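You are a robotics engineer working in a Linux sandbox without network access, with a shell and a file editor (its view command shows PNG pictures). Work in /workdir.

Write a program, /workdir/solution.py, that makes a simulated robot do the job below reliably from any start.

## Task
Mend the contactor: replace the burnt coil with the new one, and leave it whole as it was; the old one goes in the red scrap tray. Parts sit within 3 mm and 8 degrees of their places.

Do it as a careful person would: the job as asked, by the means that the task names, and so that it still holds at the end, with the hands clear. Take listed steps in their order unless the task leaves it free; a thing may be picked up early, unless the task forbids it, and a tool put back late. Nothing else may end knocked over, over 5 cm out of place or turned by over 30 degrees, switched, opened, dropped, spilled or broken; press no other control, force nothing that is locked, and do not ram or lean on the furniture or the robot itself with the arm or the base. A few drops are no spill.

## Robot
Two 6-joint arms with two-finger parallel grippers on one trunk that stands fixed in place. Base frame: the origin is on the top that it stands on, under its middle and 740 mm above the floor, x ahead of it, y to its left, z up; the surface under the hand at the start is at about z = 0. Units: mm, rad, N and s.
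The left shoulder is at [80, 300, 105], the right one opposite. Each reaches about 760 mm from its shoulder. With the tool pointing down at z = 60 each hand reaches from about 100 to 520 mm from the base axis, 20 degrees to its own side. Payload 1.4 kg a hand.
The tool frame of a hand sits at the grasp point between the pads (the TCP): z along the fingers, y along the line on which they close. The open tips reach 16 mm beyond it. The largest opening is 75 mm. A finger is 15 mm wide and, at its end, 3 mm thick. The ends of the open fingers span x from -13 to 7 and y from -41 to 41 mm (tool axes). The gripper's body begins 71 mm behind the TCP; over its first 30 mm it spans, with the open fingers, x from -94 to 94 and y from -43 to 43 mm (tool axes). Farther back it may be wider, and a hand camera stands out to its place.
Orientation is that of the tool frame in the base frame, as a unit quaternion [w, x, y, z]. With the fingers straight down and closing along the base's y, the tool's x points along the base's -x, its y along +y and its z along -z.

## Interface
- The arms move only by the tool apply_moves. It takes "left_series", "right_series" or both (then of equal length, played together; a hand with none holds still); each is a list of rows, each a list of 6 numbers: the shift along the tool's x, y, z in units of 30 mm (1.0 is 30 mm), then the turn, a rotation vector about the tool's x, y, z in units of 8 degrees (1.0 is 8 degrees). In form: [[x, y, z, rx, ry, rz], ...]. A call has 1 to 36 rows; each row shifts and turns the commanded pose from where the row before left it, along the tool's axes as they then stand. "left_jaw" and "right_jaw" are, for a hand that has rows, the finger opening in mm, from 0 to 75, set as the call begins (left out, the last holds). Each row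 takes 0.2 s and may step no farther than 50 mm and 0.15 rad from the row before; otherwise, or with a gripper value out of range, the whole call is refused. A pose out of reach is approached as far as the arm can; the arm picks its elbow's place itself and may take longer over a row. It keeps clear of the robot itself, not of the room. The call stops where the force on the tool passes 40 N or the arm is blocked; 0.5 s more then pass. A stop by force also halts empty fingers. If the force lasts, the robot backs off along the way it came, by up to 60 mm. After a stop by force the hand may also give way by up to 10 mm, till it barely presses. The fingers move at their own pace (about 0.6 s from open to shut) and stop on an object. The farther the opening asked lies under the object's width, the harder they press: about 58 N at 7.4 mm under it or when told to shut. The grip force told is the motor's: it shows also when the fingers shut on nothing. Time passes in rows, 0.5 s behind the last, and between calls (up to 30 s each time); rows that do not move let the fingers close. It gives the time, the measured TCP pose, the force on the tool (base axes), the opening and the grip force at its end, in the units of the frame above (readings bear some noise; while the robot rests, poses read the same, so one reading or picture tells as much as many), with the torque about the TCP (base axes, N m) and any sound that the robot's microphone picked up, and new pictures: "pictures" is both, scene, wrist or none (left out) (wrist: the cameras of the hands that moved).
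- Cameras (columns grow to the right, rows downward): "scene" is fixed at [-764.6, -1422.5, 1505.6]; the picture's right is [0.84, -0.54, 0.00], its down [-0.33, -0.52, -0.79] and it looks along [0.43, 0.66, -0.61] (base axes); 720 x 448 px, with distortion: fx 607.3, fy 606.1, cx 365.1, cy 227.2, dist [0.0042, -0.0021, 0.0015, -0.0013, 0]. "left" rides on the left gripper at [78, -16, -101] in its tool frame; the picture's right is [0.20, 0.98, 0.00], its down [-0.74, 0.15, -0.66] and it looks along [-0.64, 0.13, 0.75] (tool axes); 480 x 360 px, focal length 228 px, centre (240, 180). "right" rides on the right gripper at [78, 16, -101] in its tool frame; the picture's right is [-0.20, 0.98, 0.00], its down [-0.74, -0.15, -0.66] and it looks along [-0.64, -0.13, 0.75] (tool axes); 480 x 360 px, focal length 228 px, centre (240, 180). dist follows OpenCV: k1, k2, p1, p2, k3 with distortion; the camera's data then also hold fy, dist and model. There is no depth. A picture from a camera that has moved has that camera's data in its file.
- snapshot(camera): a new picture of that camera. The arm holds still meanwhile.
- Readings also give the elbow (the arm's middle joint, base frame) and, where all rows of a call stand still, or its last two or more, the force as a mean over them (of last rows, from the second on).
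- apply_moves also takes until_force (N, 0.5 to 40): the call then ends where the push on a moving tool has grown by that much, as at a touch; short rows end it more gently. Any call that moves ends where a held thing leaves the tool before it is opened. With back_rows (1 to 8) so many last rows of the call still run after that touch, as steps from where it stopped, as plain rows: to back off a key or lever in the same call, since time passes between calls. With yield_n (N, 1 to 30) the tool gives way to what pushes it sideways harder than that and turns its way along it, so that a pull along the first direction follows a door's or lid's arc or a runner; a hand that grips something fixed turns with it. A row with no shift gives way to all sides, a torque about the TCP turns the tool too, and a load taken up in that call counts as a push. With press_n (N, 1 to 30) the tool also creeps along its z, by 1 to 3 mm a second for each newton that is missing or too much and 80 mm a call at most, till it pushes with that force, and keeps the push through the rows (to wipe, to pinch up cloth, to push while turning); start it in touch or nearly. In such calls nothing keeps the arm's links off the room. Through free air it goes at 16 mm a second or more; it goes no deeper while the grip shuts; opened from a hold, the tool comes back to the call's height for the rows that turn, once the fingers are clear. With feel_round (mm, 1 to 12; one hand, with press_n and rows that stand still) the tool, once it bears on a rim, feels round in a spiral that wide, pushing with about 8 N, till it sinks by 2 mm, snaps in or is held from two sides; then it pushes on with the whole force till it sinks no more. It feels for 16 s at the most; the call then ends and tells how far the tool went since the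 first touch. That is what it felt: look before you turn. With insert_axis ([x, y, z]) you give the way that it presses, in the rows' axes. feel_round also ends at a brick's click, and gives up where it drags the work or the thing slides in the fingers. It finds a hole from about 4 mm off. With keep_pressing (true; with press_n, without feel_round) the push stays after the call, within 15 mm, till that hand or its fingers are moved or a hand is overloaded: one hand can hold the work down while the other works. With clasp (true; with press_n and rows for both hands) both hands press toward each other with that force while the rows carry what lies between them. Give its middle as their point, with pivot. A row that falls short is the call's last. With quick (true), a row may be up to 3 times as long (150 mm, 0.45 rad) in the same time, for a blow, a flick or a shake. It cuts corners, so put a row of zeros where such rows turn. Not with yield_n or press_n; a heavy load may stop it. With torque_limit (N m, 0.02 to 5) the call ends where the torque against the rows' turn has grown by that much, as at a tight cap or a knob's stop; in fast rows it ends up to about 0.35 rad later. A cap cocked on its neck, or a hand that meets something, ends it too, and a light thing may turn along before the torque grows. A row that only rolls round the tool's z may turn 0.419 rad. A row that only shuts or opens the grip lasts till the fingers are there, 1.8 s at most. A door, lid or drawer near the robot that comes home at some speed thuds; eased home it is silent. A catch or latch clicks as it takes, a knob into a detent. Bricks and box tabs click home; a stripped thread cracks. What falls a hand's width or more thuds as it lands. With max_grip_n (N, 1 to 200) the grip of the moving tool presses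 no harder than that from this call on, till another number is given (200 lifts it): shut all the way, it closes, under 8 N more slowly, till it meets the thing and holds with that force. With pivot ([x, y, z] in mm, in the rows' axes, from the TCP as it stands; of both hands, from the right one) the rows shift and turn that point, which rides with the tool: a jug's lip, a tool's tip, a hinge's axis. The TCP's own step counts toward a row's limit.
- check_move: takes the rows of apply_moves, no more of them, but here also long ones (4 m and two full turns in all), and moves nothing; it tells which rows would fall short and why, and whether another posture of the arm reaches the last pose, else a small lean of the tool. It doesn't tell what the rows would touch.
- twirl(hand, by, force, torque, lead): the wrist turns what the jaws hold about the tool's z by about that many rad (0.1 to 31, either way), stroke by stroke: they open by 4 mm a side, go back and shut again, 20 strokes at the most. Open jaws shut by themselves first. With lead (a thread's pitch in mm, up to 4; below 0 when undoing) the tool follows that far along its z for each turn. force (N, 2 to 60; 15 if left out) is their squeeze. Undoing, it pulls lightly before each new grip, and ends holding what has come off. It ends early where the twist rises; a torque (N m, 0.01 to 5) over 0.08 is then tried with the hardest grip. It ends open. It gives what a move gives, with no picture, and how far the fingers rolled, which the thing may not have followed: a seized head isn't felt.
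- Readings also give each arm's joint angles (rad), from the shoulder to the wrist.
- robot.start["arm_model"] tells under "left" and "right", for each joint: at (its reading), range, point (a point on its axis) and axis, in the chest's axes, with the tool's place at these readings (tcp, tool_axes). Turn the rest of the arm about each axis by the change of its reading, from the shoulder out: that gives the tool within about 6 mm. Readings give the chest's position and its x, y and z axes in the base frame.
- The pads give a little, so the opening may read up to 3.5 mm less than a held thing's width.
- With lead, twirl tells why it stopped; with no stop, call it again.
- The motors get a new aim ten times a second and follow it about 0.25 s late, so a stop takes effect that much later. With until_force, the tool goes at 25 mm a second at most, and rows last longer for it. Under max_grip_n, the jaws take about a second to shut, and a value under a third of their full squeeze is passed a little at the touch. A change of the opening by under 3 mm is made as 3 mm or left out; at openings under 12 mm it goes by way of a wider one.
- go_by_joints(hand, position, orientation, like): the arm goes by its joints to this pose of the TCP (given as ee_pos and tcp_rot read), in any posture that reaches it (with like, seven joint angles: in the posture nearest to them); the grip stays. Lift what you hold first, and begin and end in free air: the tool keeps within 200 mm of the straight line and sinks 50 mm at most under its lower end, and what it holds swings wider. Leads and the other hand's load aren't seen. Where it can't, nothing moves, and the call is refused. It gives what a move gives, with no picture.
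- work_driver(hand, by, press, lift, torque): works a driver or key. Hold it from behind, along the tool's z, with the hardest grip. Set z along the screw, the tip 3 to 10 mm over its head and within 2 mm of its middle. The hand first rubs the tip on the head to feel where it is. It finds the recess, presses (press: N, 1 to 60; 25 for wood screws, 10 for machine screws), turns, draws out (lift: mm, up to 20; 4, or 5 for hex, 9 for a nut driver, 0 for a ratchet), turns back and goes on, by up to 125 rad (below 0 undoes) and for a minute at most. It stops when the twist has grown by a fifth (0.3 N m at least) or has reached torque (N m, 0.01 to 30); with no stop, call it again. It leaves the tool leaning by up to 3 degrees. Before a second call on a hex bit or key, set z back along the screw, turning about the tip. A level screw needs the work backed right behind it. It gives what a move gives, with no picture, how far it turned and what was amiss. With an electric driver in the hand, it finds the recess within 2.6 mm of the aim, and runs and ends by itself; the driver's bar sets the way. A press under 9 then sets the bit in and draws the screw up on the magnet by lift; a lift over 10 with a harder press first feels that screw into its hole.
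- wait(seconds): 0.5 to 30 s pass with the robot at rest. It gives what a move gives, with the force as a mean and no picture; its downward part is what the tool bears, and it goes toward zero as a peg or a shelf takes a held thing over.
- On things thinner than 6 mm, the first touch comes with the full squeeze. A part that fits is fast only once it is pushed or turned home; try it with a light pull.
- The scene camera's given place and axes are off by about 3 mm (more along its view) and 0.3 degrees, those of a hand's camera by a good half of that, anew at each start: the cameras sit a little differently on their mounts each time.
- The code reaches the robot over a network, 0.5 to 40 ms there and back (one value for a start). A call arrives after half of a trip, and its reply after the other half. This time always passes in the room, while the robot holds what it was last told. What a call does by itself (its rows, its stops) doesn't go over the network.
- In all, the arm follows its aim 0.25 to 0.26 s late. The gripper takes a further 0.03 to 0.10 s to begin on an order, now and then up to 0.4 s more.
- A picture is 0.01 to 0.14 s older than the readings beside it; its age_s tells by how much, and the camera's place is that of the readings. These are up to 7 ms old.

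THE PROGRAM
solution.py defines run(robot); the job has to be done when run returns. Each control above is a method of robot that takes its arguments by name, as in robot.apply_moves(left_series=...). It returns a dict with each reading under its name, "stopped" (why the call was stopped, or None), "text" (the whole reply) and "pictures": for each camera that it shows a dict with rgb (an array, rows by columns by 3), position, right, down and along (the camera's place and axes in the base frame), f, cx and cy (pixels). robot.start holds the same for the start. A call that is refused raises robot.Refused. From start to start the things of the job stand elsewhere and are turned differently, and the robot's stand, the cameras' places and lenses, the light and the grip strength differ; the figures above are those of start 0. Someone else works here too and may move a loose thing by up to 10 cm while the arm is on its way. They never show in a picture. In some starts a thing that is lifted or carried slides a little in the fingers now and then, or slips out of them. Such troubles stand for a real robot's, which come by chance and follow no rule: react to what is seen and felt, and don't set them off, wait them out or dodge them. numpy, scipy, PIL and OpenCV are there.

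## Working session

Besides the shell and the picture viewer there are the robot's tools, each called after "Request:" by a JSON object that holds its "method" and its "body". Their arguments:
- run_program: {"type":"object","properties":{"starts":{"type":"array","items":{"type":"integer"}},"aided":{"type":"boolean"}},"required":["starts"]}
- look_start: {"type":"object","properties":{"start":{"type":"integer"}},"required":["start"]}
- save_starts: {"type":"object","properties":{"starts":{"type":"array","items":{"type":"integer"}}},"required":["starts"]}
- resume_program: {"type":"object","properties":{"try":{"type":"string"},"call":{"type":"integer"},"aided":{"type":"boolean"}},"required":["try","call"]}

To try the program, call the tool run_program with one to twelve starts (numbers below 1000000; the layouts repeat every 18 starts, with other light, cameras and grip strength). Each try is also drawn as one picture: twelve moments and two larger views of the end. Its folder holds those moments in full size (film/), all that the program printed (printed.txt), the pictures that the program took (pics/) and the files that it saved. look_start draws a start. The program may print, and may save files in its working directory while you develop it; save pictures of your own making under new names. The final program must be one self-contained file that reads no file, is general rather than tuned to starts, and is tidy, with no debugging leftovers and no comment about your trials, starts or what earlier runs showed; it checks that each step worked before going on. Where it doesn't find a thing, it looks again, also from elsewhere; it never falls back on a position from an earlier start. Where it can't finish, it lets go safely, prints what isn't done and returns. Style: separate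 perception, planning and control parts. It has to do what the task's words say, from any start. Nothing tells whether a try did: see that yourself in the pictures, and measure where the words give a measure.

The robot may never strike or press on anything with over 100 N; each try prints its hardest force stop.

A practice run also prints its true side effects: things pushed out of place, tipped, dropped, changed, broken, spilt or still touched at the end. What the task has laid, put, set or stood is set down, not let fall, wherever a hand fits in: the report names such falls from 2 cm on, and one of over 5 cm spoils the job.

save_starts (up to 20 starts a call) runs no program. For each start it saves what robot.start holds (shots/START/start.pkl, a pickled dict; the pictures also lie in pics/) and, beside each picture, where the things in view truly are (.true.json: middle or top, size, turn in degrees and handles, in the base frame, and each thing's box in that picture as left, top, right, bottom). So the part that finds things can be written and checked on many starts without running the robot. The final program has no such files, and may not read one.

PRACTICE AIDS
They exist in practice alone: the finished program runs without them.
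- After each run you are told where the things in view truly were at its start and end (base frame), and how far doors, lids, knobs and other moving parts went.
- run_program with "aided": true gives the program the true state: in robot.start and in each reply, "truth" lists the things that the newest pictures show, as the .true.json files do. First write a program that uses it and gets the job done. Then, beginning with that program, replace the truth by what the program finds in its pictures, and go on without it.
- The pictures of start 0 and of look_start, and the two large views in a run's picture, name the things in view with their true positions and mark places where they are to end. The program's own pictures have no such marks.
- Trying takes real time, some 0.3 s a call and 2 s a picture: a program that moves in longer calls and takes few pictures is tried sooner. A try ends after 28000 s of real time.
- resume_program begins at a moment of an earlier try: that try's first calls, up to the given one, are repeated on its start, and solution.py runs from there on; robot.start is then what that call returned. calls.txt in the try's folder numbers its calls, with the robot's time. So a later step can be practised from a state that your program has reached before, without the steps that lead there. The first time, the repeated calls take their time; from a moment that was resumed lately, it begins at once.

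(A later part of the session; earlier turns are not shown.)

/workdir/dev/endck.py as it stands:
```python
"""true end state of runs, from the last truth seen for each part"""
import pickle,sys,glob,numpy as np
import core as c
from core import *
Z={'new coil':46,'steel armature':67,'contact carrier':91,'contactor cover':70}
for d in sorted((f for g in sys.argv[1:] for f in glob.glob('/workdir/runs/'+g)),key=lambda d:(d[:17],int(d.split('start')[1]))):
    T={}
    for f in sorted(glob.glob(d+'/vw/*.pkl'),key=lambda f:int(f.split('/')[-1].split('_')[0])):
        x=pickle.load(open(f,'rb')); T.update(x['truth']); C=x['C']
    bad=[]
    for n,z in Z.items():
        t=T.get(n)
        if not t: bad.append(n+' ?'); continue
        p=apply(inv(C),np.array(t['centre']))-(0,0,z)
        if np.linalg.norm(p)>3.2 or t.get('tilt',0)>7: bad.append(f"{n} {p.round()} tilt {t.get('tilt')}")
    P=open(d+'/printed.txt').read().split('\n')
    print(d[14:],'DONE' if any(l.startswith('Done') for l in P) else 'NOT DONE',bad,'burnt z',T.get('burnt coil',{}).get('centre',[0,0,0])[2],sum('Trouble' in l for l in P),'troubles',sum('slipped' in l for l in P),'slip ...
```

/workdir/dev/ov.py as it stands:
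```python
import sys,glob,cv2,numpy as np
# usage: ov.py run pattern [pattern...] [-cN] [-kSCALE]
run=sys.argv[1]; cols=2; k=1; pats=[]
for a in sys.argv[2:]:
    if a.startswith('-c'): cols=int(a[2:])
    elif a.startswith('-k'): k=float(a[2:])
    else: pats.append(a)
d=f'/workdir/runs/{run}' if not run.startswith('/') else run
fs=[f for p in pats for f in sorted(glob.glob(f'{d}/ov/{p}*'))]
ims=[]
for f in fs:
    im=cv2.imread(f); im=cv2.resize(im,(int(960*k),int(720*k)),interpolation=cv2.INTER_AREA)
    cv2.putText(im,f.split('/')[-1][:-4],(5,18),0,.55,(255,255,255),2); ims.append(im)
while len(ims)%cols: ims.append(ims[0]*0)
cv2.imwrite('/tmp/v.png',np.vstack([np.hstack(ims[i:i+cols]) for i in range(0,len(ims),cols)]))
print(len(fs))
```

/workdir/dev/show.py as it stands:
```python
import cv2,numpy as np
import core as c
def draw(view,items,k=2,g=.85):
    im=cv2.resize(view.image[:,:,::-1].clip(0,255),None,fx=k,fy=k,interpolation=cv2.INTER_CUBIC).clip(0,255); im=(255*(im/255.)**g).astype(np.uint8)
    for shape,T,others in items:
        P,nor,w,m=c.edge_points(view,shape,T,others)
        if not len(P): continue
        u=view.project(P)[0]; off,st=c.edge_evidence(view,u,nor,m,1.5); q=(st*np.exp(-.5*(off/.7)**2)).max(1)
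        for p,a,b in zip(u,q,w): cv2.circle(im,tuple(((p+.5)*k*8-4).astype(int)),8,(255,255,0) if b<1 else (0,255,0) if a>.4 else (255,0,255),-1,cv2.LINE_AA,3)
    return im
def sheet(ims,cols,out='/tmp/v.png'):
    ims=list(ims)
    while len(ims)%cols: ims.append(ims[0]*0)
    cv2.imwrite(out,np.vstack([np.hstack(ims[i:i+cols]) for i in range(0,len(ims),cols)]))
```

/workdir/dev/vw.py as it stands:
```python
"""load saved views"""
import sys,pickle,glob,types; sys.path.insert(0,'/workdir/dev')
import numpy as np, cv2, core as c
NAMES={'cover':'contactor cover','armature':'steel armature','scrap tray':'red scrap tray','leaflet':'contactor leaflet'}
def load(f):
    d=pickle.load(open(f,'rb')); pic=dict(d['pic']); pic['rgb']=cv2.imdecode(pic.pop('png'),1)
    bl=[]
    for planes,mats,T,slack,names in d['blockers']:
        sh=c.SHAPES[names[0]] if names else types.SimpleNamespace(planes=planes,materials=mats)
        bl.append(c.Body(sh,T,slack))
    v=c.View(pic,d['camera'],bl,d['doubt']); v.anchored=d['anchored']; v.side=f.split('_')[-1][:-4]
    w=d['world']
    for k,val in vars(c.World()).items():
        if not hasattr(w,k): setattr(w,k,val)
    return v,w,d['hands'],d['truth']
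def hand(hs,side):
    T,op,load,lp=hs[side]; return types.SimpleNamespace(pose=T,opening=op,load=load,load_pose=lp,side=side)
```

```bash
cd /workdir/dev; export OMP_NUM_THREADS=1 OPENBLAS_NUM_THREADS=1; python endck.py '037*'; cd ..; for d in runs/037_*; do echo "$(basename $d) $(grep 'locate scrap tray' $d/log.txt | sed -n 2p | sed 's/up \[[^]]*\]//' | cut -c1-190)"; done; grep -n "held new coil\|> sink\|TROUBLE\|refine new coil\|locate new coil\|sits new" runs/037_start154/log.txt | cut -c1-230 | head -120
```

```text
037_start147 DONE [] burnt z 18.0 1 troubles 1 slips
037_start148 DONE [] burnt z 18.0 1 troubles 0 slips
037_start149 DONE [] burnt z 18.0 0 troubles 0 slips
037_start150 DONE [] burnt z 18.0 0 troubles 0 slips
037_start153 DONE [] burnt z 18.0 0 troubles 0 slips
037_start154 DONE [] burnt z 18.0 1 troubles 0 slips
037_start156 DONE [] burnt z 18.0 0 troubles 0 slips
037_start157 DONE [] burnt z 18.0 0 troubles 0 slips
037_start158 DONE [] burnt z 18.0 0 troubles 0 slips
037_start160 DONE [] burnt z 18.0 0 troubles 0 slips
037_start161 DONE [] burnt z 18.0 0 troubles 0 slips
037_start162 DONE [] burnt z 18.0 0 troubles 0 slips
037_start147 [ 13 t  36.9]    locate scrap tray standing r219 merit 6.9 score 4.40 q 0.83 n 234 [ 317.88 -224.53   -6.46] yaw 0.0 tilt 1.1  ERR [-3.1 -3.1 -6.5] yaw 0.1 2.2s
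037_start148 [ 13 t  38.1]    locate scrap tray standing r219 merit 7.1 score 4.85 q 0.92 n 158 [ 273.82 -368.91   -3.14] yaw 0.3 tilt 0.3  ERR [ 0.8 -0.1 -3.1] yaw 0.2 1.9s
037_start149 [ 13 t  39.5]    locate scrap tray standing r219 merit 6.7 score 5.72 q 0.83 n 156 [ 327.66 -421.09   -4.42] yaw 0.3 tilt 0.4  ERR [ 2.9 -2.  -4.4] yaw 0.3 1.9s
037_start150 [ 13 t  36.7]    locate scrap tray standing r219 merit 6.8 score 5.14 q 0.82 n 220 [ 320.8  -228.17   -4.08] yaw -0.2 tilt 0.9  ERR [ -5.1 -12.6  -4.1] yaw -0.1 2.4s
037_start153 [ 13 t  36.9]    locate scrap tray standing r219 merit 6.8 score 3.36 q 0.82 n 221 [ 327.86 -225.71   -2.19] yaw -0.1 tilt 0.5  ERR [ 3.2 -6.7 -2.2] yaw 0.1 2.1s
037_start154 [ 13 t  37.1]    locate scrap tray standing r219 merit 6.2 score 3.25 q 0.69 n 227 [ 320.39 -220.66   -3.  ] yaw 0.9 tilt 0.8  ERR [ 3.2 -3.7 -3. ] yaw 1.0 2.2s
037_start156 [ 13 t  38.6]    locate scrap tray standing r219 merit 6.9 score 4.56 q 0.88 n 164 [ 224.26 -369.53   -4.54] yaw 0.4 tilt 0.7  ERR [ 0.  -0.6 -4.5] yaw 0.1 1.9s
037_start157 [ 13 t  35.9]    locate scrap tray standing r219 merit 6.9 score 3.28 q 0.82 n 240 [ 331.4  -223.49    0.73] yaw 1.5 tilt 0.3  ERR [ 1.1 -5.2  0.7] yaw 1.0 2.2s
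037_start158 [ 13 t  39.2]    locate scrap tray standing r219 merit 6.8 score 4.78 q 0.79 n 259 [ 486.48 -252.26   -6.59] yaw 45.3 tilt 2.9  ERR [-5.6 -3.6 -6.6] yaw 0.2 2.2s
037_start160 [ 13 t  39.1]    locate scrap tray standing r219 merit 7.1 score 4.46 q 0.85 n 274 [ 213.15 -376.68   -5.55] yaw -1.0 tilt 0.2  ERR [ 2.3 -5.5 -5.6] yaw -0.4 2.1s
037_start161 [ 13 t  39.2]    locate scrap tray standing r219 merit 7.1 score 3.45 q 0.85 n 273 [ 418.71 -247.28   -5.5 ] yaw -135.5 tilt 0.6  ERR [ 1.4 -4.3 -5.5] yaw -0.3 1.8s
037_start162 [ 13 t  36.9]    locate scrap tray standing r219 merit 6.8 score 4.75 q 0.81 n 237 [ 327.79 -223.47   -4.5 ] yaw 0.2 tilt 0.4  ERR [ 1.  -1.1 -4.5] yaw 0.0 2.3s
16:[  5 t  10.3]    locate new coil standing r419 merit 5.3 score 4.11 q 0.68 n 67 [278.73 199.58  -0.07] yaw -119.5 tilt 0.0 up [-0.  0.  1.] ERR [-0.4  1.  -0. ] yaw -0.5 1.7s
359:[139 t 269.7]          locate new coil standing r25 merit -9.0 score -9.00 q 0.00 n 0 [0. 0. 0.] yaw 0.0 tilt 0.0 up [0. 0. 1.] ERR [-301.3 -268.6    0.1] yaw 28.7 0.0s
360:[139 t 269.7]          locate new coil standing r159 merit 4.0 score 1.59 q 0.48 n 150 [295.69 274.7    2.12] yaw -118.9 tilt 0.2 up [-0. -0.  1.] ERR [ 0.7 -1.   2.2] yaw -0.3 0.6s
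373:[142 t 274.1]          locate new coil standing r25 merit 4.3 score 1.47 q 0.52 n 307 [295.06 276.72   1.13] yaw 61.7 tilt 1.1 up [0.02 0.   1.  ] ERR [0.  0.9 1.2] yaw 0.4 0.7s
374:[142 t 274.1]          locate new coil standing r159 merit 4.3 score 1.48 q 0.52 n 307 [295.06 276.7    1.14] yaw 61.7 tilt 1.1 up [0.02 0.   1.  ] ERR [0.  0.8 1.2] yaw 0.4 0.7s
386:[148 t 283.0]      refine new coil q 0.60 n 329 rel [-1.96 -0.88 -0.32] [ 0.18 -0.11  0.28] ERR [-0.1 -1.3  0.8] yaw 0.7
397:[152 t 288.0]      held new coil True q 0.58 n 300 change [-0.05  0.01 -0.07] [ 0.22 -0.67 -0.  ] rel [  4.86 219.72  31.45] [ 1.11 -0.55 60.83] ERR [-0.1 -1.6  1.5] yaw 0.8
406:[154 t 293.2]        held new coil TrueSLID q 0.47 n 305 change [-0.3  21.45  0.29] [ 11.7  -0.4 -13.8] rel [ 4.62  3.04 64.52] [ 0.92 22.21 -0.07] ERR [ 11.3  -1.2 -13.5] yaw 0.1
413:[157 t 299.9]        held new coil True q 0.78 n 163 change [-0.09 -0.04  0.01] [0.56 0.4  0.33] rel [-1.83 -0.12 74.73] [-0.06  0.56 -0.57] ERR [14.3 -1.1 -7.2] yaw 0.4
414:[157 t 299.9]      > sink 26 left
421:[160 t 304.6]        held new coil True q 0.77 n 153 change [-0.   -0.01 -0.  ] [ 0.29  0.08 -0.11] rel [-0.12  0.34 57.64] [-0.13  0.32 -0.14] ERR [15.  -0.6 -7.3] yaw -0.1
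422:[160 t 304.6]      > sink 0 left
433:[167 t 314.8]        held new coil True q 0.58 n 116 change [ 0.04  0.15 -0.02] [-0.82  0.    0.02] rel [ 9.08 -1.34 41.24] [-0.08 -3.35  0.13] ERR [14.2 -0.3 -6.7] yaw 0.1
440:[170 t 319.9]        held new coil True q 0.69 n 141 change [-0.02 -0.1   0.01] [ 0.5  -0.09  0.21] rel [ 9.61 -0.88 56.26] [ 0.22 -3.52  0.05] ERR [14.7 -0.9 -5.7] yaw 0.0
445:[172 t 322.4]        held new coil True q 0.76 n 143 change [ 0.02 -0.01 -0.02] [ 0.25 -0.05 -0.16] rel [-0.73 -0.2  54.88] [ 0.17  0.25 -0.32] ERR [14.3 -0.2 -7.1] yaw -0.3
446:[172 t 322.4]      > sink 0 left
455:[177 t 330.5]        held new coil True q 0.66 n 116 change [-0.04  0.03  0.02] [-0.55 -0.11 -0.03] rel [ 8.97 -0.93 41.23] [-0.59 -2.68  0.61] ERR [14.3 -0.8 -6.7] yaw -0.4
462:[180 t 335.5]        held new coil True q 0.69 n 142 change [ 0.05 -0.03  0.02] [ 0.42 -0.16  0.22] rel [ 8.82  1.02 55.56] [ 0.39 -2.38  0.46] ERR [15.2 -0.1 -6.4] yaw 0.4
467:[182 t 337.9]        held new coil True q 0.76 n 142 change [-0.01 -0.04 -0.02] [ 0.28 -0.04  0.  ] rel [-0.55  0.39 54.35] [ 0.42  0.34 -0.49] ERR [14.5 -0.7 -7.6] yaw 0.5
472:[184 t 340.4]        held new coil True q 0.76 n 143 change [ 0.02 -0.01 -0.  ] [-0.01  0.04  0.02] rel [-0.77  0.15 55.98] [-0.17  0.24 -0.27] ERR [14.3 -0.8 -7. ] yaw -0.3
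473:[184 t 340.4]      > sink 0 left
480:[187 t 345.0]        held new coil True q 0.73 n 136 change [-0.08 -0.02  0.01] [-0.33  0.04  0.09] rel [-1.6   1.67 50.95] [ 0.4  -0.99 -0.17] ERR [14.1 -0.4 -7. ] yaw -0.2
488:[190 t 349.5]        held new coil True q 0.74 n 142 change [-0.    0.01 -0.  ] [ 0.16 -0.02  0.01] rel [-1.52  1.3  56.04] [ 0.28 -1.55 -0.78] ERR [14.1 -0.8 -6.9] yaw 0.2
493:[192 t 352.0]        held new coil True q 0.76 n 142 change [ 0.01 -0.01 -0.  ] [ 0.28  0.01 -0.06] rel [-1.6  -1.01 52.86] [ 0.27  0.22 -0.23] ERR [14.5 -0.1 -7.1] yaw -0.2
498:[194 t 354.3]        held new coil True q 0.76 n 141 change [ 0.01 -0.   -0.01] [-0.25 -0.01  0.01] rel [-1.33  0.14 54.53] [ 0.27 -0.03 -0.03] ERR [14.7 -0.9 -6.4] yaw -0.0
503:[196 t 356.5]        held new coil True q 0.75 n 144 change [ 0.03  0.02 -0.  ] [-0.08  0.03  0.  ] rel [-1.25 -0.13 54.63] [ 0.24 -0.03 -0.03] ERR [14.7 -0.2 -7.3] yaw -0.0
508:[198 t 358.8]        held new coil True q 0.76 n 143 change [-0.01 -0.04  0.01] [ 0.12 -0.02  0.01] rel [-0.86 -0.04 54.76] [-0.   -0.15  0.31] ERR [14.1 -0.  -7.2] yaw 0.3
509:[198 t 358.8]      > sink 0 left
516:[201 t 363.4]        held new coil True q 0.74 n 138 change [-0.03 -0.    0.  ] [-0.26  0.02  0.1 ] rel [-1.26  1.23 51.23] [ 0.24 -0.84 -0.43] ERR [14.5 -0.8 -6.7] yaw 0.6
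524:[204 t 367.9]        held new coil True q 0.75 n 154 change [-0.02 -0.02  0.01] [ 0.19 -0.    0.02] rel [-1.47  0.66 58.53] [-0.14 -1.23 -1.22] ERR [14.2 -1.3 -6.4] yaw -0.2
529:[206 t 370.3]        held new coil True q 0.77 n 155 change [-0.03 -0.01  0.02] [ 0.05  0.05 -0.03] rel [-0.74 -0.64 57.51] [-0.12  0.03  0.05] ERR [15.3 -0.6 -7.4] yaw 0.1
530:[206 t 370.3]      > sink 0 left
539:[211 t 378.1]        held new coil True q 0.66 n 116 change [ 0.06  0.03 -0.04] [-0.48 -0.13 -0.04] rel [ 9.27 -0.9  41.27] [-0.9  -2.58  0.76] ERR [14.6 -0.7 -6.7] yaw -0.2
546:[214 t 383.0]        held new coil True q 0.68 n 152 change [ 0.04 -0.    0.01] [-0.54 -0.08  0.17] rel [ 8.72  0.64 57.53] [-0.4  -2.5   0.93] ERR [14.1 -0.3 -6.4] yaw -0.1
551:[216 t 385.4]        held new coil True q 0.77 n 154 change [-0.08 -0.04  0.02] [0.59 0.03 0.06] rel [ 0.84  0.57 57.85] [-0.46 -0.05  0.19] ERR [13.8 -0.3 -7.1] yaw 0.2
556:[218 t 387.8]        held new coil True q 0.78 n 153 change [ 0.03 -0.01 -0.03] [ 0.21 -0.03 -0.01] rel [-0.02 -0.19 57.1 ] [-0.45  0.53 -0.25] ERR [15.1 -1.1 -6.8] yaw -0.3
557:[218 t 387.8]      > sink 0 left
564:[221 t 392.3]        held new coil True q 0.74 n 137 change [ 0.02  0.05 -0.  ] [-0.21  0.06  0.06] rel [-1.32  1.66 51.12] [ 0.23 -0.95 -0.42] ERR [14.4 -0.4 -6.8] yaw 0.6
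572:[224 t 396.7]        held new coil True q 0.73 n 144 change [ 0.01 -0.03 -0.  ] [ 0.19 -0.04  0.02] rel [-1.19  1.01 56.6 ] [-0.13 -1.36 -0.93] ERR [14.5 -1.  -6.3] yaw 0.1
577:[226 t 399.6]        held new coil True q 0.76 n 143 change [ 0.02  0.02 -0.03] [-0.14 -0.02 -0.02] rel [ 0.35  0.96 55.8 ] [ 0.26 -0.    0.12] ERR [14.3 -0.1 -7.1] yaw 0.1
582:[228 t 402.2]        held new coil True q 0.77 n 144 change [-0.01 -0.03  0.02] [ 0.26  0.03 -0.01] rel [-0.06  0.75 55.1 ] [-0.14  0.33  0.34] ERR [15.  -0.2 -6.8] yaw 0.3
583:[228 t 402.2]      > sink 0 left
592:[233 t 410.0]        held new coil True q 0.63 n 122 change [ 0.01 -0.02  0.  ] [-0.41 -0.14 -0.06] rel [ 9.22 -0.49 41.84] [-1.38 -2.56  1.41] ERR [14.5 -0.1 -6.1] yaw 0.4
599:[236 t 415.0]        held new coil True q 0.65 n 153 change [-0.05 -0.01  0.03] [-0.2  -0.05  0.16] rel [ 8.93  0.29 56.86] [-1.21 -2.58  1.33] ERR [15.2 -0.4 -6.1] yaw 0.4
604:[238 t 417.3]        held new coil True q 0.74 n 152 change [ 0.03  0.04 -0.03] [0.55 0.1  0.06] rel [ 1.03  0.74 56.52] [0.02 0.04 0.17] ERR [14.  -0.3 -7.4] yaw 0.2
609:[240 t 419.6]        held new coil True q 0.75 n 146 change [-0.03 -0.03  0.01] [-0.06 -0.02  0.01] rel [ 0.5   0.72 56.02] [-0.06  0.22  0.12] ERR [14.6 -0.3 -6.9] yaw 0.1
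610:[240 t 419.6]      > sink 0 left
619:[245 t 427.5]        held new coil True q 0.64 n 117 change [-0.    0.01  0.02] [-0.59 -0.05 -0.06] rel [ 9.13 -1.03 41.56] [-0.81 -2.76  1.1 ] ERR [14.4 -0.8 -6.4] yaw 0.1
626:[248 t 432.5]        held new coil True q 0.68 n 145 change [-0.01 -0.    0.01] [ 0.43 -0.08  0.19] rel [ 9.43 -0.65 56.54] [-0.57 -2.65  0.86] ERR [14.7 -0.5 -6.4] yaw -0.1
631:[250 t 435.0]        held new coil True q 0.75 n 146 change [ 0.03  0.   -0.04] [-0.02 -0.   -0.  ] rel [ 0.31  0.07 56.01] [0.04 0.04 0.08] ERR [14.3 -0.9 -6.9] yaw 0.1
632:[250 t 435.0]      > sink 0 left
639:[253 t 439.7]        held new coil True q 0.73 n 137 change [-0.08  0.01  0.03] [-0.08  0.06  0.05] rel [-1.19  0.36 51.18] [ 0.45 -1.02 -0.45] ERR [14.5 -0.8 -6.8] yaw 0.5
647:[256 t 444.3]        held new coil True q 0.74 n 144 change [ 0.03 -0.   -0.01] [ 0.17 -0.03  0.02] rel [-0.94  0.43 55.51] [ 0.23 -1.28 -0.69] ERR [14.7 -0.6 -6.4] yaw 0.3
652:[258 t 446.1]        held new coil True q 0.75 n 143 change [ 0.01 -0.02 -0.01] [ 0.02 -0.05 -0.01] rel [ 0.58  1.2  54.83] [0.49 0.12 0.06] ERR [14.6 -0.9 -7.1] yaw 0.1
657:[260 t 448.5]        held new coil True q 0.75 n 143 change [-0.02  0.02 -0.  ] [-0.04  0.03  0.01] rel [ 0.05  1.23 54.23] [0.22 0.37 0.29] ERR [14.1 -0.8 -6.7] yaw 0.3
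662:[262 t 451.0]        held new coil True q 0.75 n 143 change [ 0.  0. -0.] [ 0.02 -0.03  0.  ] rel [-0.2   0.19 54.93] [-0.08  0.43  0.13] ERR [13.9 -0.8 -7. ] yaw 0.1
663:[262 t 451.0]      > sink 0 left
672:[267 t 458.8]        held new coil True q 0.65 n 116 change [0.01 0.02 0.04] [-0.5  -0.09 -0.11] rel [ 9.13 -0.7  41.36] [-0.81 -2.75  0.87] ERR [14.4 -0.5 -6.6] yaw -0.1
679:[270 t 463.9]        held new coil True q 0.67 n 153 change [-0.   -0.02 -0.01] [ 0.01 -0.1   0.15] rel [ 9.11 -0.15 57.03] [-0.45 -2.66  0.78] ERR [14.4 -0.  -5.9] yaw -0.2
684:[272 t 466.4]        held new coil True q 0.75 n 153 change [ 0.02 -0.03 -0.03] [ 0.52 -0.   -0.01] rel [ 0.87  0.02 56.92] [-0.07  0.12  0.25] ERR [14.9 -1.  -7. ] yaw 0.2
685:[272 t 466.4]      > sink 0 left
692:[275 t 471.4]        held new coil True q 0.69 n 139 change [-0.04  0.03  0.05] [-0.48  0.01  0.02] rel [ 3.25 -2.19 51.99] [-0.58 -2.26  0.13] ERR [14.7 -0.  -6. ] yaw 0.1
698:[277 t 474.4]        held new coil True q 0.68 n 142 change [-0.02 -0.02  0.  ] [-0.12  0.    0.03] rel [ 3.17 -2.21 52.18] [-0.52 -2.35  0.16] ERR [14.6 -0.1 -5.8] yaw 0.2
703:[279 t 476.2]        held new coil True q 0.77 n 141 change [ 0.03  0.01 -0.03] [ 0.77 -0.13 -0.07] rel [ 0.4   1.35 53.08] [ 0.27  0.4  -0.15] ERR [14.5 -0.7 -6.9] yaw -0.1
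708:[281 t 478.0]        held new coil True q 0.75 n 147 change [ 0.05  0.01 -0.04] [-0.33 -0.06  0.03] rel [ 0.04  0.55 56.26] [-0.51  0.22 -0.06] ERR [14.1 -0.3 -6.7] yaw -0.1
709:[281 t 478.0]      > sink 0 left
718:[286 t 486.2]        held new coil True q 0.65 n 114 change [0.02 0.05 0.02] [ 0.01 -0.01 -0.03] rel [ 9.5  -0.2  40.95] [-0.57 -2.41  0.68] ERR [14.9 -0.1 -6. ] yaw 0.7
725:[289 t 491.4]        held new coil True q 0.70 n 140 change [-0.06 -0.03  0.03] [-0.36 -0.1   0.08] rel [ 7.8   0.63 54.2 ] [-0.3  -2.03  0.52] ERR [14.3 -0.3 -6.7] yaw 0.5
730:[291 t 493.9]        held new coil True q 0.75 n 141 change [ 0.02 -0.03 -0.03] [ 0.5  -0.04  0.06] rel [ 0.48  1.2  54.15] [0.04 0.35 0.39] ERR [14.6 -0.8 -6.8] yaw 0.4
735:[293 t 496.4]        held new coil True q 0.75 n 141 change [-0.06  0.03  0.04] [-0.22  0.02 -0.01] rel [-0.07 -0.78 54.75] [-0.45  0.57  0.05] ERR [14.1 -0.7 -7.2] yaw 0.1
740:[295 t 498.8]        held new coil True q 0.75 n 142 change [ 0.04 -0.   -0.02] [ 0.17 -0.   -0.03] rel [ 0.17 -0.61 54.57] [-0.32  0.66 -0.02] ERR [14.3 -0.5 -7.4] yaw -0.0
741:[295 t 498.8]      > sink 0 left
749:[299 t 505.4]        held new coil True q 0.61 n 114 change [0.06 0.04 0.01] [-0.18 -0.1  -0.12] rel [ 9.3  -0.58 40.78] [-0.21 -2.3   0.61] ERR [13.7 -0.5 -6.2] yaw 0.6
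756:[302 t 510.1]        held new coil True q 0.68 n 147 change [-0.06 -0.03  0.03] [ 0.08 -0.15  0.19] rel [ 9.2   0.03 55.94] [-0.05 -2.15  0.51] ERR [14.6  0.  -6. ] yaw 0.5
761:[304 t 512.4]        held new coil True q 0.73 n 148 change [ 0.02  0.03 -0.02] [-0.    0.04 -0.05] rel [ 0.11 -0.09 54.82] [ 0.39  0.36 -0.21] ERR [14.2 -0.2 -7.1] yaw -0.2
762:[304 t 512.4]      > sink 0 left
769:[307 t 517.1]        held new coil True q 0.69 n 142 change [-0.05 -0.05  0.01] [-0.31 -0.02  0.07] rel [ 3.16 -2.1  51.77] [-0.3  -1.93  0.28] ERR [14.6 -0.  -6.2] yaw 0.3
770:[307 t 517.1]      TROUBLE Trouble('the new coil does not go into its seat')
785:[312 t 524.7]    held new coil True q 0.73 n 169 change [-0.06 -0.09  0.06] [ 0.38 -0.07  0.05] rel [ 3.01 -2.61 76.57] [-0.24 -1.94  0.43] ERR [14.5 -0.5 -6.4] yaw 0.4
798:[315 t 532.4]      held new coil True q 0.62 n 168 change [ 0.05  0.2  -0.11] [-0.36 -0.84  0.53] rel [ 57.5  145.37  33.55] [-4.67 20.1  28.21] ERR [ 10.2   3.8 -11.3] yaw -0.4
822:[328 t 551.7]        locate new coil standing r25 merit 5.0 score 1.65 q 0.60 n 316 [341.26 199.68   1.19] yaw -150.7 tilt 0.7 up [-0.01  0.    1.  ] ERR [-0.6 -2.6  1.3] yaw -0.2 0.6s
823:[328 t 551.7]        locate new coil standing r159 merit 5.0 score 1.65 q 0.60 n 316 [341.26 199.67   1.19] yaw -150.7 tilt 0.7 up [-0.01  0.    1.  ] ERR [-0.6 -2.7  1.3] yaw -0.2 0.7s
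839:[331 t 555.7]          locate new coil standing r25 merit 5.2 score 1.80 q 0.63 n 250 [342.4  200.95   1.73] yaw 29.6 tilt 0.9 up [ 0.01 -0.    1.  ] ERR [ 0.5 -1.4  1.8] yaw 0.1 0.6s
840:[331 t 555.7]          locate new coil standing r159 merit 5.2 score 1.80 q 0.63 n 250 [342.4  200.95   1.73] yaw 29.6 tilt 0.9 up [ 0.01 -0.    1.  ] ERR [ 0.5 -1.4  1.8] yaw 0.1 0.7s
852:[337 t 565.1]      refine new coil q 0.54 n 340 rel [-0.73  0.67  0.27] [-0.05 -0.12  0.06] ERR [-0.5 -1.2  2. ] yaw 0.1
861:[340 t 569.5]      held new coil True q 0.54 n 310 change [ 0.14  0.42 -0.43] [ 0.2  -2.03 -0.01] rel [ 51.4  142.13  31.19] [ 0.72 -0.3  27.78] ERR [-0.6 -1.1  2.3] yaw -0.2
870:[342 t 574.5]        held new coil True q 0.45 n 312 change [-0.23 -0.14  0.14] [0.01 0.1  0.03] rel [-0.58  2.03 75.3 ] [0.97 0.48 0.71] ERR [-0.5 -0.2  0.4] yaw 0.7
871:[342 t 574.5]      > sink 26 left
878:[345 t 580.7]        held new coil True q 0.44 n 312 change [ 0.08  0.11 -0.01] [-0.06  0.02  0.04] rel [-0.13 -0.   57.51] [0.29 0.22 0.09] ERR [-0.1 -0.1  0.6] yaw 1.1
879:[345 t 580.7]      > sink 0 left
888:[350 t 589.3]        held new coil True q 0.42 n 276 change [-0.14 -0.06 -0.04] [0.08 0.04 0.07] rel [-0.71 -0.3  32.3 ] [ 0.    0.26 -0.24] ERR [-0.6 -0.3  1.4] yaw 0.8
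898:[354 t 597.4]        sits new coil True q 0.48 n 223 rel [-0.34 -0.24  1.27] [-0.44 -0.03 -0.46] ERR [-0.3 -0.1  1.3] yaw 0.5
948:[369 t 626.2]      > sink 10 right
985:[383 t 642.7]      > sink 0 right
1055:[408 t 691.8]      > sink 12 left
1068:[413 t 698.2]      > sink 0 left
1152:[444 t 748.4]      > sink 47 left
1162:[449 t 756.5]      > sink 19 left
1175:[454 t 764.1]      > sink 0 left
```

```bash
cd /workdir; n=$(grep -n "TROUBLE" runs/037_start148/log.txt | head -1 | cut -d: -f1); sed -n "$((n-22)),$((n+3))p" runs/037_start148/log.txt | cut -c1-250;  sed -n "$((n+3)),\$p" runs/037_start148/log.txt | grep "locate\|> bring\|> hunt\|> approach" | cut -c1-230 | head -30
```

```text
[192 t 357.0]      > look_at armature right
[193 t 357.0]        snapshot right
[193 t 357.0]        view right anchored=True q=0.80 n=367 innov [-0.49 -0.06 -0.17] [ 0.85 -0.82  0.34] True mah 6/172 q0=0.80 C=[254.5  -98.49   0.  ] yaw 0.8 tilt 0.0
[193 t 357.0]        sits armature True q 0.67 n 117 rel [-0.48 -0.69  2.02] [ 0.42 -1.03 -0.17] ERR [-0.7  0.2  1.6] yaw -0.2
[193 t 357.0]  > bring contact carrier contactor
[193 t 357.0]    > take contact carrier contactor
[193 t 357.0]      > approach contact carrier contactor
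[193 t 357.0]        > choose contact carrier contactor
[193 t 357.0]          transfers ['contact carrier', 'contactor'] 9 plans 0.1s
[193 t 357.0]            plan cost 1.5 right w36 grip-tilt 15 contactor target [254.5  -98.49  71.  ] yaw 0.8 tilt 0.0
[193 t 357.0]            plan cost 2.0 right w36 grip-tilt 20 contactor target [254.5  -98.49  71.  ] yaw 0.8 tilt 0.0
[193 t 357.0]          > feasible right
[193 t 357.0]            > park
[193 t 357.0]              > travel left
[195 t 359.3]        move right 4r d=[-0. -0.  0.] {'right_jaw': 54.0} -> [ 254.  -102.3  121.5] F[ 0.3  0.5 -0.4] w53.5 g0.0   
[195 t 359.3]        > travel right
[196 t 362.2]          move right 11r d=[ -37.48 -153.62   56.17]  -> [ 308.6 -254.8   81.3] F[ 1.  -0.1  1.4] w53.5 g0.0   
[196 t 362.2]        > look_at contact carrier right
[197 t 362.2]          snapshot right
[197 t 362.2]          view right anchored=True q=0.71 n=273 innov [ 0.26 -0.07  0.32] [-1.86  0.29 -2.7 ] True mah 5/139 q0=0.75 C=[254.67 -98.36   0.  ] yaw 0.9 tilt 0.0
[197 t 362.2]          locate contact carrier standing r25 merit -9.0 score -9.00 q 0.00 n 0 [0. 0. 0.] yaw 0.0 tilt 0.0 up [0. 0. 1.] ERR [-236.2  206.1   -0.8] yaw 0.1 0.0s
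[197 t 362.2]          locate contact carrier standing r159 merit 0.6 score -0.23 q 0.15 n 368 [ 279.02 -188.16   -2.44] yaw 90.1 tilt 0.2 up [ 0. -0.  1.] ERR [40.  13.8 -3.2] yaw 0.2 0.7s
[197 t 362.2]          TROUBLE Trouble('the contact carrier does not show where it should')
[197 t 362.2]  > recover
[197 t 362.2]    > back_off left
[198 t 365.7]      move left 4r d=[-0.69  1.73  3.21]  -> [220.3 405.2 195.1] F[-0.7 -0.9 -0.6] w74.8 g0.1   
[200 t 369.4]  > hunt contact carrier
[207 t 377.4]    locate scrap tray standing r40 merit 6.9 score 2.99 q 0.88 n 155 [ 275.76 -369.61   -0.78] yaw 1.1 tilt 0.1 up [-0.  0.  1.] ERR [-3.  -1.1 -0.8] yaw 0.2 1.5s
[207 t 377.4]    locate scrap tray standing r129 merit 6.6 score 2.24 q 0.88 n 155 [ 275.73 -369.61   -0.74] yaw 1.1 tilt 0.1 up [-0.  0.  1.] ERR [-3.  -1.1 -0.7] yaw 0.2 1.4s
[207 t 377.4]    locate contact carrier fallen r237 merit 6.3 score 2.85 q 0.67 n 464 [ 237.84 -202.67   -0.46] yaw 0.3 tilt 0.2 up [-0.  0.  1.] ERR [-1.3  0.3 -1.2] yaw 0.4 7.6s
[207 t 377.4]  > approach armature bench
[212 t 394.2]  > bring contact carrier contactor
[212 t 394.2]      > approach contact carrier contactor
[216 t 405.8]          locate contact carrier fallen r38 merit 6.3 score 3.83 q 0.66 n 759 [ 238.3  -203.71    0.02] yaw 0.2 tilt 0.5 up [-0.    0.01  1.  ] ERR [-0.3 -1.  -0.7] yaw 0.4 3.9s
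[235 t 440.8]        locate contact carrier fallen r38 merit 5.1 score 1.45 q 0.66 n 325 [197.86  81.59  -5.3 ] yaw 150.4 tilt 0.3 up [-0.  0.  1.] ERR [ 6.3  0.7 -6. ] yaw 0.5 1.8s
[235 t 440.8]  > bring contact carrier contactor
[235 t 440.8]      > approach contact carrier contactor
[239 t 449.7]          locate contact carrier fallen r38 merit 5.8 score 2.11 q 0.65 n 634 [190.05  82.92  -0.38] yaw 150.5 tilt 0.1 up [ 0. -0.  1.] ERR [-1.3  1.8 -1.1] yaw 0.6 2.5s
[264 t 487.2]  > bring cover contactor
[264 t 487.2]      > approach cover contactor
[268 t 495.0]          locate cover standing r25 merit 5.7 score 1.23 q 0.83 n 235 [378.41 203.47  -1.02] yaw 150.4 tilt 1.2 up [-0.01 -0.02  1.  ] ERR [-2.  10.3 -1. ] yaw 0.5 0.7s
[268 t 495.0]          locate cover standing r159 merit 5.7 score 1.23 q 0.83 n 234 [378.43 203.48  -1.02] yaw 150.4 tilt 1.2 up [-0.01 -0.02  1.  ] ERR [-2.  10.3 -1. ] yaw 0.6 0.8s
```

```bash
cd /workdir/dev; python ov.py 037_start154 152_held 154_held 157_held 342_held -k1.0; cat slidck.py; cat heldcheck.py
```

```text
4
"""slidck.py part/2: collect the hypotheses of measure_held wherever the firm fit is poor"""
from vw import *
import re,os
def cases():
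    for run in sorted(glob.glob('/workdir/runs/02[5-8]_*')+glob.glob('/workdir/runs/03[2-9]_*')):
        if run.endswith('028_start76') : lim=600
        else: lim=9999
        for l in open(run+'/log.txt'):
            m=re.match(r'\[ *(\d+) t.*\] +held (.*) (True|False)(SLID)? q ([\d.]+)',l)
            if m and int(m[1])<lim and (m[4] or float(m[5])<.45):
                for f in glob.glob(f'{run}/vw/{int(m[1]):03d}_*'):
                    if 'scene' not in f: yield f
out=[]
for f in list(cases())[int(sys.argv[1])::2]:
    try:
        v,w,hs,truth=load(f); d=pickle.load(open(f,'rb')); h=hand(hs,v.side); g=d['gripped'][v.side]
    except Exception as e: print(f,e); continue
    if not h.load: continue
    shape,tool,others=c.SHAPES[h.load],h.pose,w.bodies()
    firm=c.scatter((.008,.012,.008),(1.2,1.2,1),tool[:3,:3]); loose=c.scatter((.012,.05,.012),(2.5,1.5,2.5),tool[:3,:3])
    v.blockers=[b for b in v.blockers if b.shape is not shape]
    ms=[c.track(v,shape,tool@g,firm,others,4),c.track(v,shape,tool@h.load_pose,loose,others)]
    if ms[1].quality>=.5: continue
    ms+=[c.fit(v,shape,fr,loose,others) for fr in c.slid_poses(v,shape,tool,h.load_pose)]
    P=np.array([m.pose for m in ms]); rate=c.ColourMatcher(v,shape,(),()).rate(P)
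    t=truth.get(NAMES.get(h.load,h.load))
    if not t or d['C'] is None: continue
    e=c.apply(c.inv(w.calibration.contactor)@P,shape.centre[None])[:,0]-c.apply(c.inv(d['C']),np.array(t['centre']))
    out.append(dict(f=f,name=h.load,q=np.array([m.quality for m in ms]),n=np.array([m.support for m in ms]),rate=rate,err=e,rel=c.inv(tool)@P,g=g,lp=h.load_pose,anch=v.anchored,tilt=np.degrees(np.arccos(P[:,2,2].clip(-1,1))),ttilt=t.get('tilt'),tool=tool))
pickle.dump(out,open(f'/tmp/slid{sys.argv[1]}.pkl','wb')); print(len(out))
"""heldcheck.py run call: redo measure_held from the gripped pose"""
from vw import *
np.set_printoptions(precision=1,suppress=True,linewidth=200)
import show
def redo(f,draw=None):
    v,w,hs,truth=load(f); d=pickle.load(open(f,'rb')); h=hand(hs,v.side)
    if not h.load: return
    h.gripped_at=d['gripped'][v.side]; g0=h.gripped_at
    class H: 
        held_pose=property(lambda s:s.pose@s.load_pose)
    hh=H(); vars(hh).update(vars(h)); eyes=c.Eyes(None,w,{})
    before=hh.held_pose; seen=[]
    tr,ft=c.track,c.fit
    def track(*a,**k):
        m=tr(*a,**k); seen.append(m); return m
    c.track=track
    r=eyes.measure_held(hh,v); c.track=tr
    sh=c.SHAPES[h.load]; tw=c.twist_between(before,hh.held_pose,c.apply(before,sh.centre)); R=hh.pose[:3,:3]
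    t=truth.get(NAMES.get(h.load,h.load)); e=''
    if t and d['C'] is not None:
        e=c.apply(c.inv(w.calibration.contactor)@hh.held_pose,sh.centre)-c.apply(c.inv(d['C']),np.array(t['centre'])); e=f'err {e} tilt {np.degrees(c.slant(hh.held_pose)):.1f} true {t.get("tilt")}'
    print(f.split('runs/')[1],h.load,r,'SLID' if hh.gripped_at is not g0 else '',[f'{m.quality:.2f}/{m.support:.0f}' for m in seen],np.degrees(tw[:3]@R),tw[3:]@R,e)
    if draw is not None:
        v.blockers=[b for b in v.blockers if b.shape is not sh]; draw.append(show.draw(v,[(sh,hh.held_pose,w.bodies())],2))
if __name__=='__main__':
    ims=[]
    for a in sys.argv[1:]:
        run,n=a.split(':')
        for f in glob.glob(f'/workdir/runs/{run}/vw/{int(n):03d}_*'): redo(f,ims)
    while len(ims)%2: ims.append(ims[0]*0)
    cv2.imwrite('/tmp/v.png',np.vstack([np.hstack(ims[i:i+2]) for i in range(0,len(ims),2)]))
```

View /tmp/v.png

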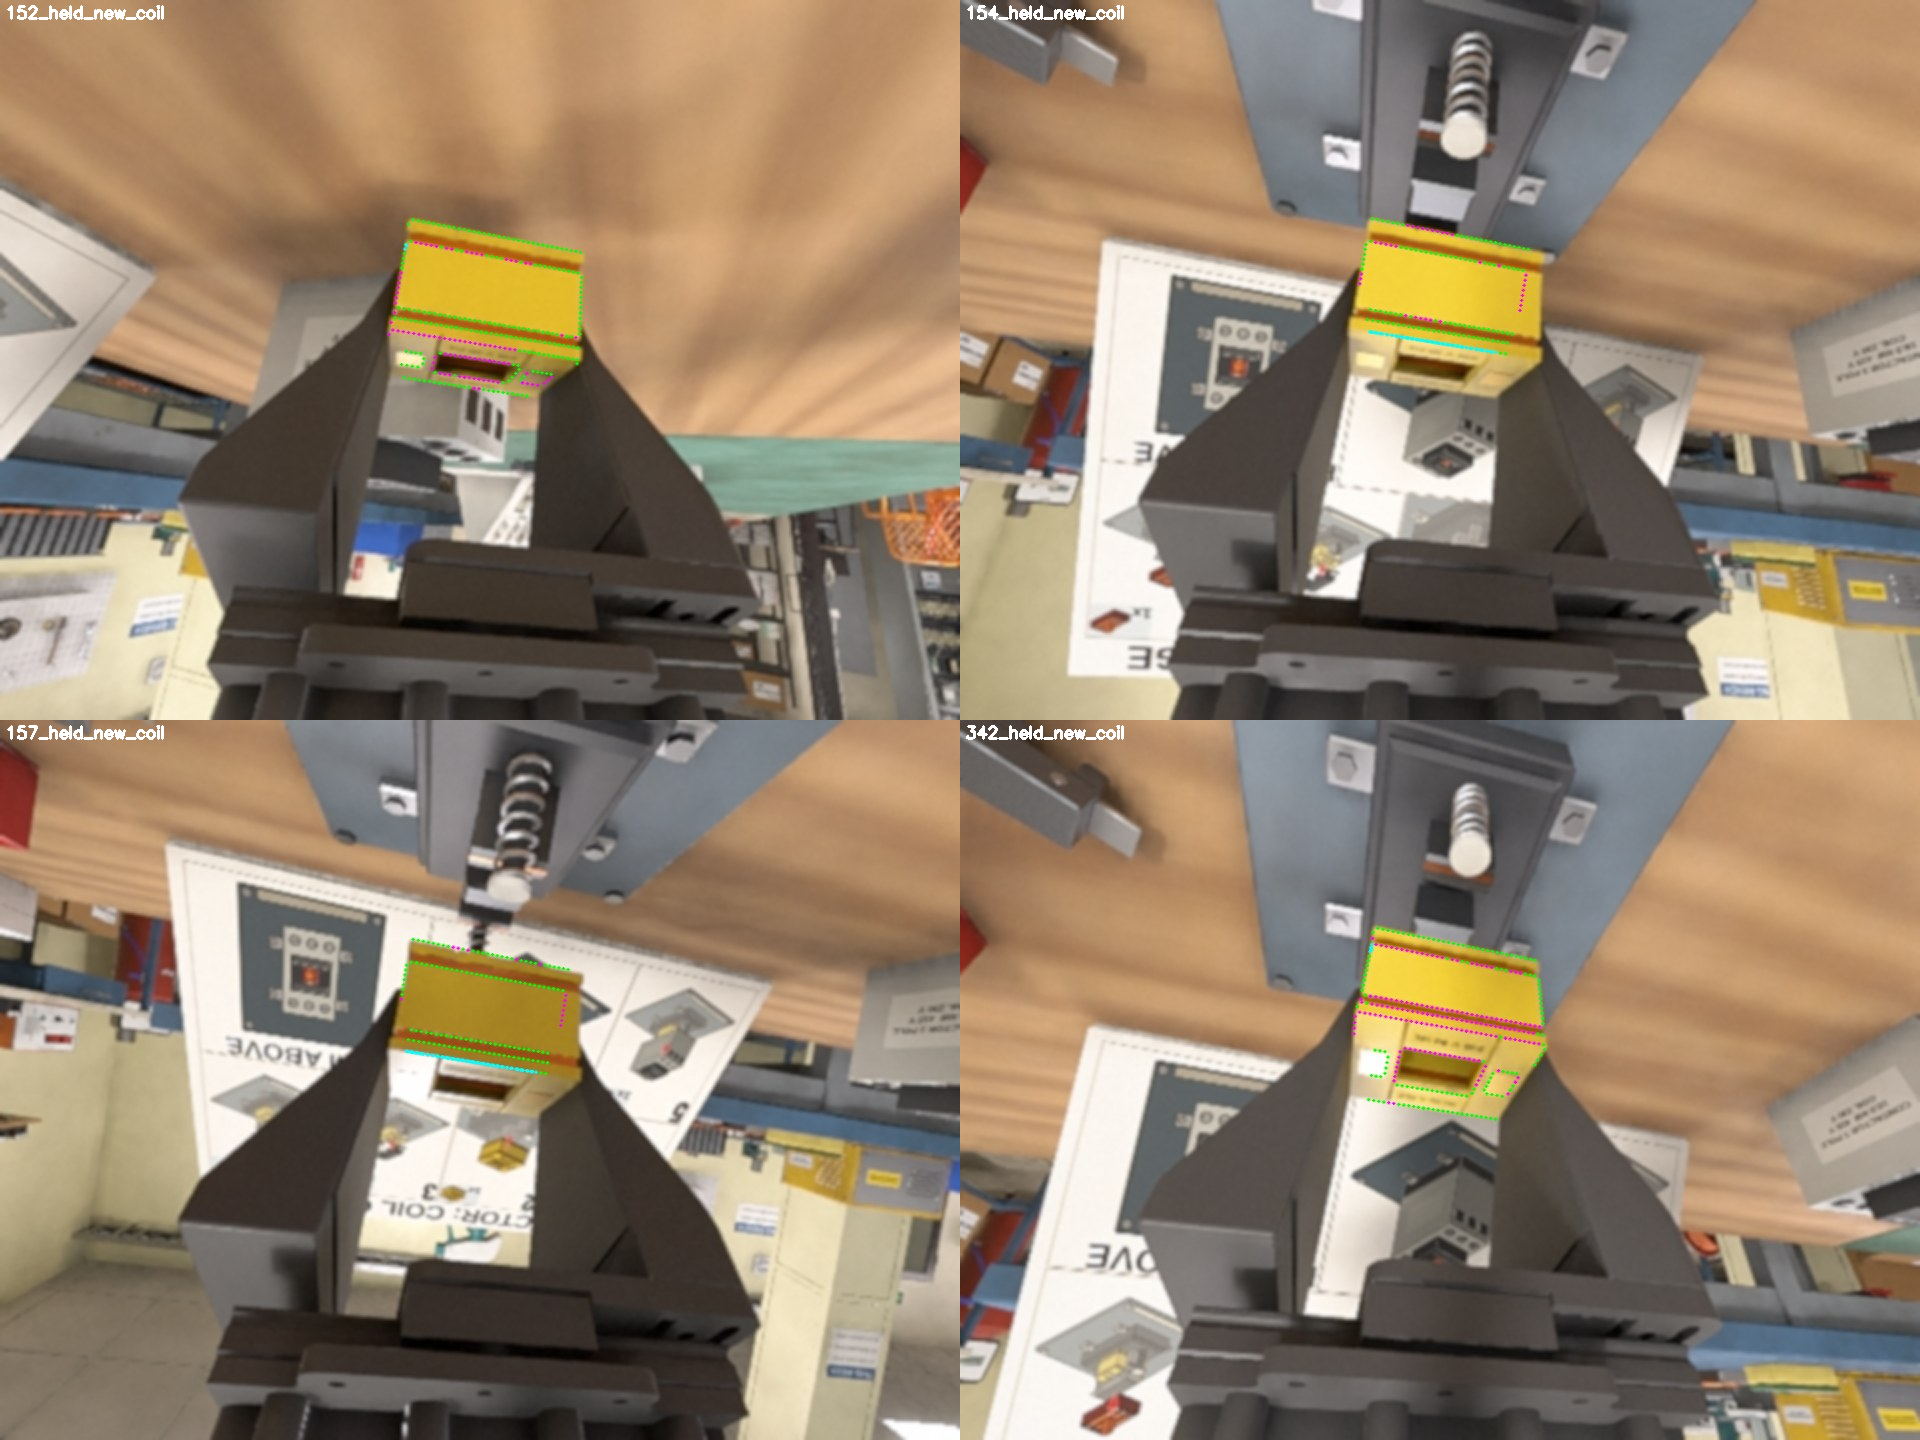

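```bash
cd /workdir/dev; export OMP_NUM_THREADS=1 OPENBLAS_NUM_THREADS=1; sed -i 's/float(m\[5\])<.45/float(m[5])<.5/' slidck.py; (time python slidck.py 0) > /tmp/s0.log 2>&1 & (time python slidck.py 1) > /tmp/s1.log 2>&1; wait; tail -4 /tmp/s0.log /tmp/s1.log
```

```text
tail: option used in invalid context -- 4
```

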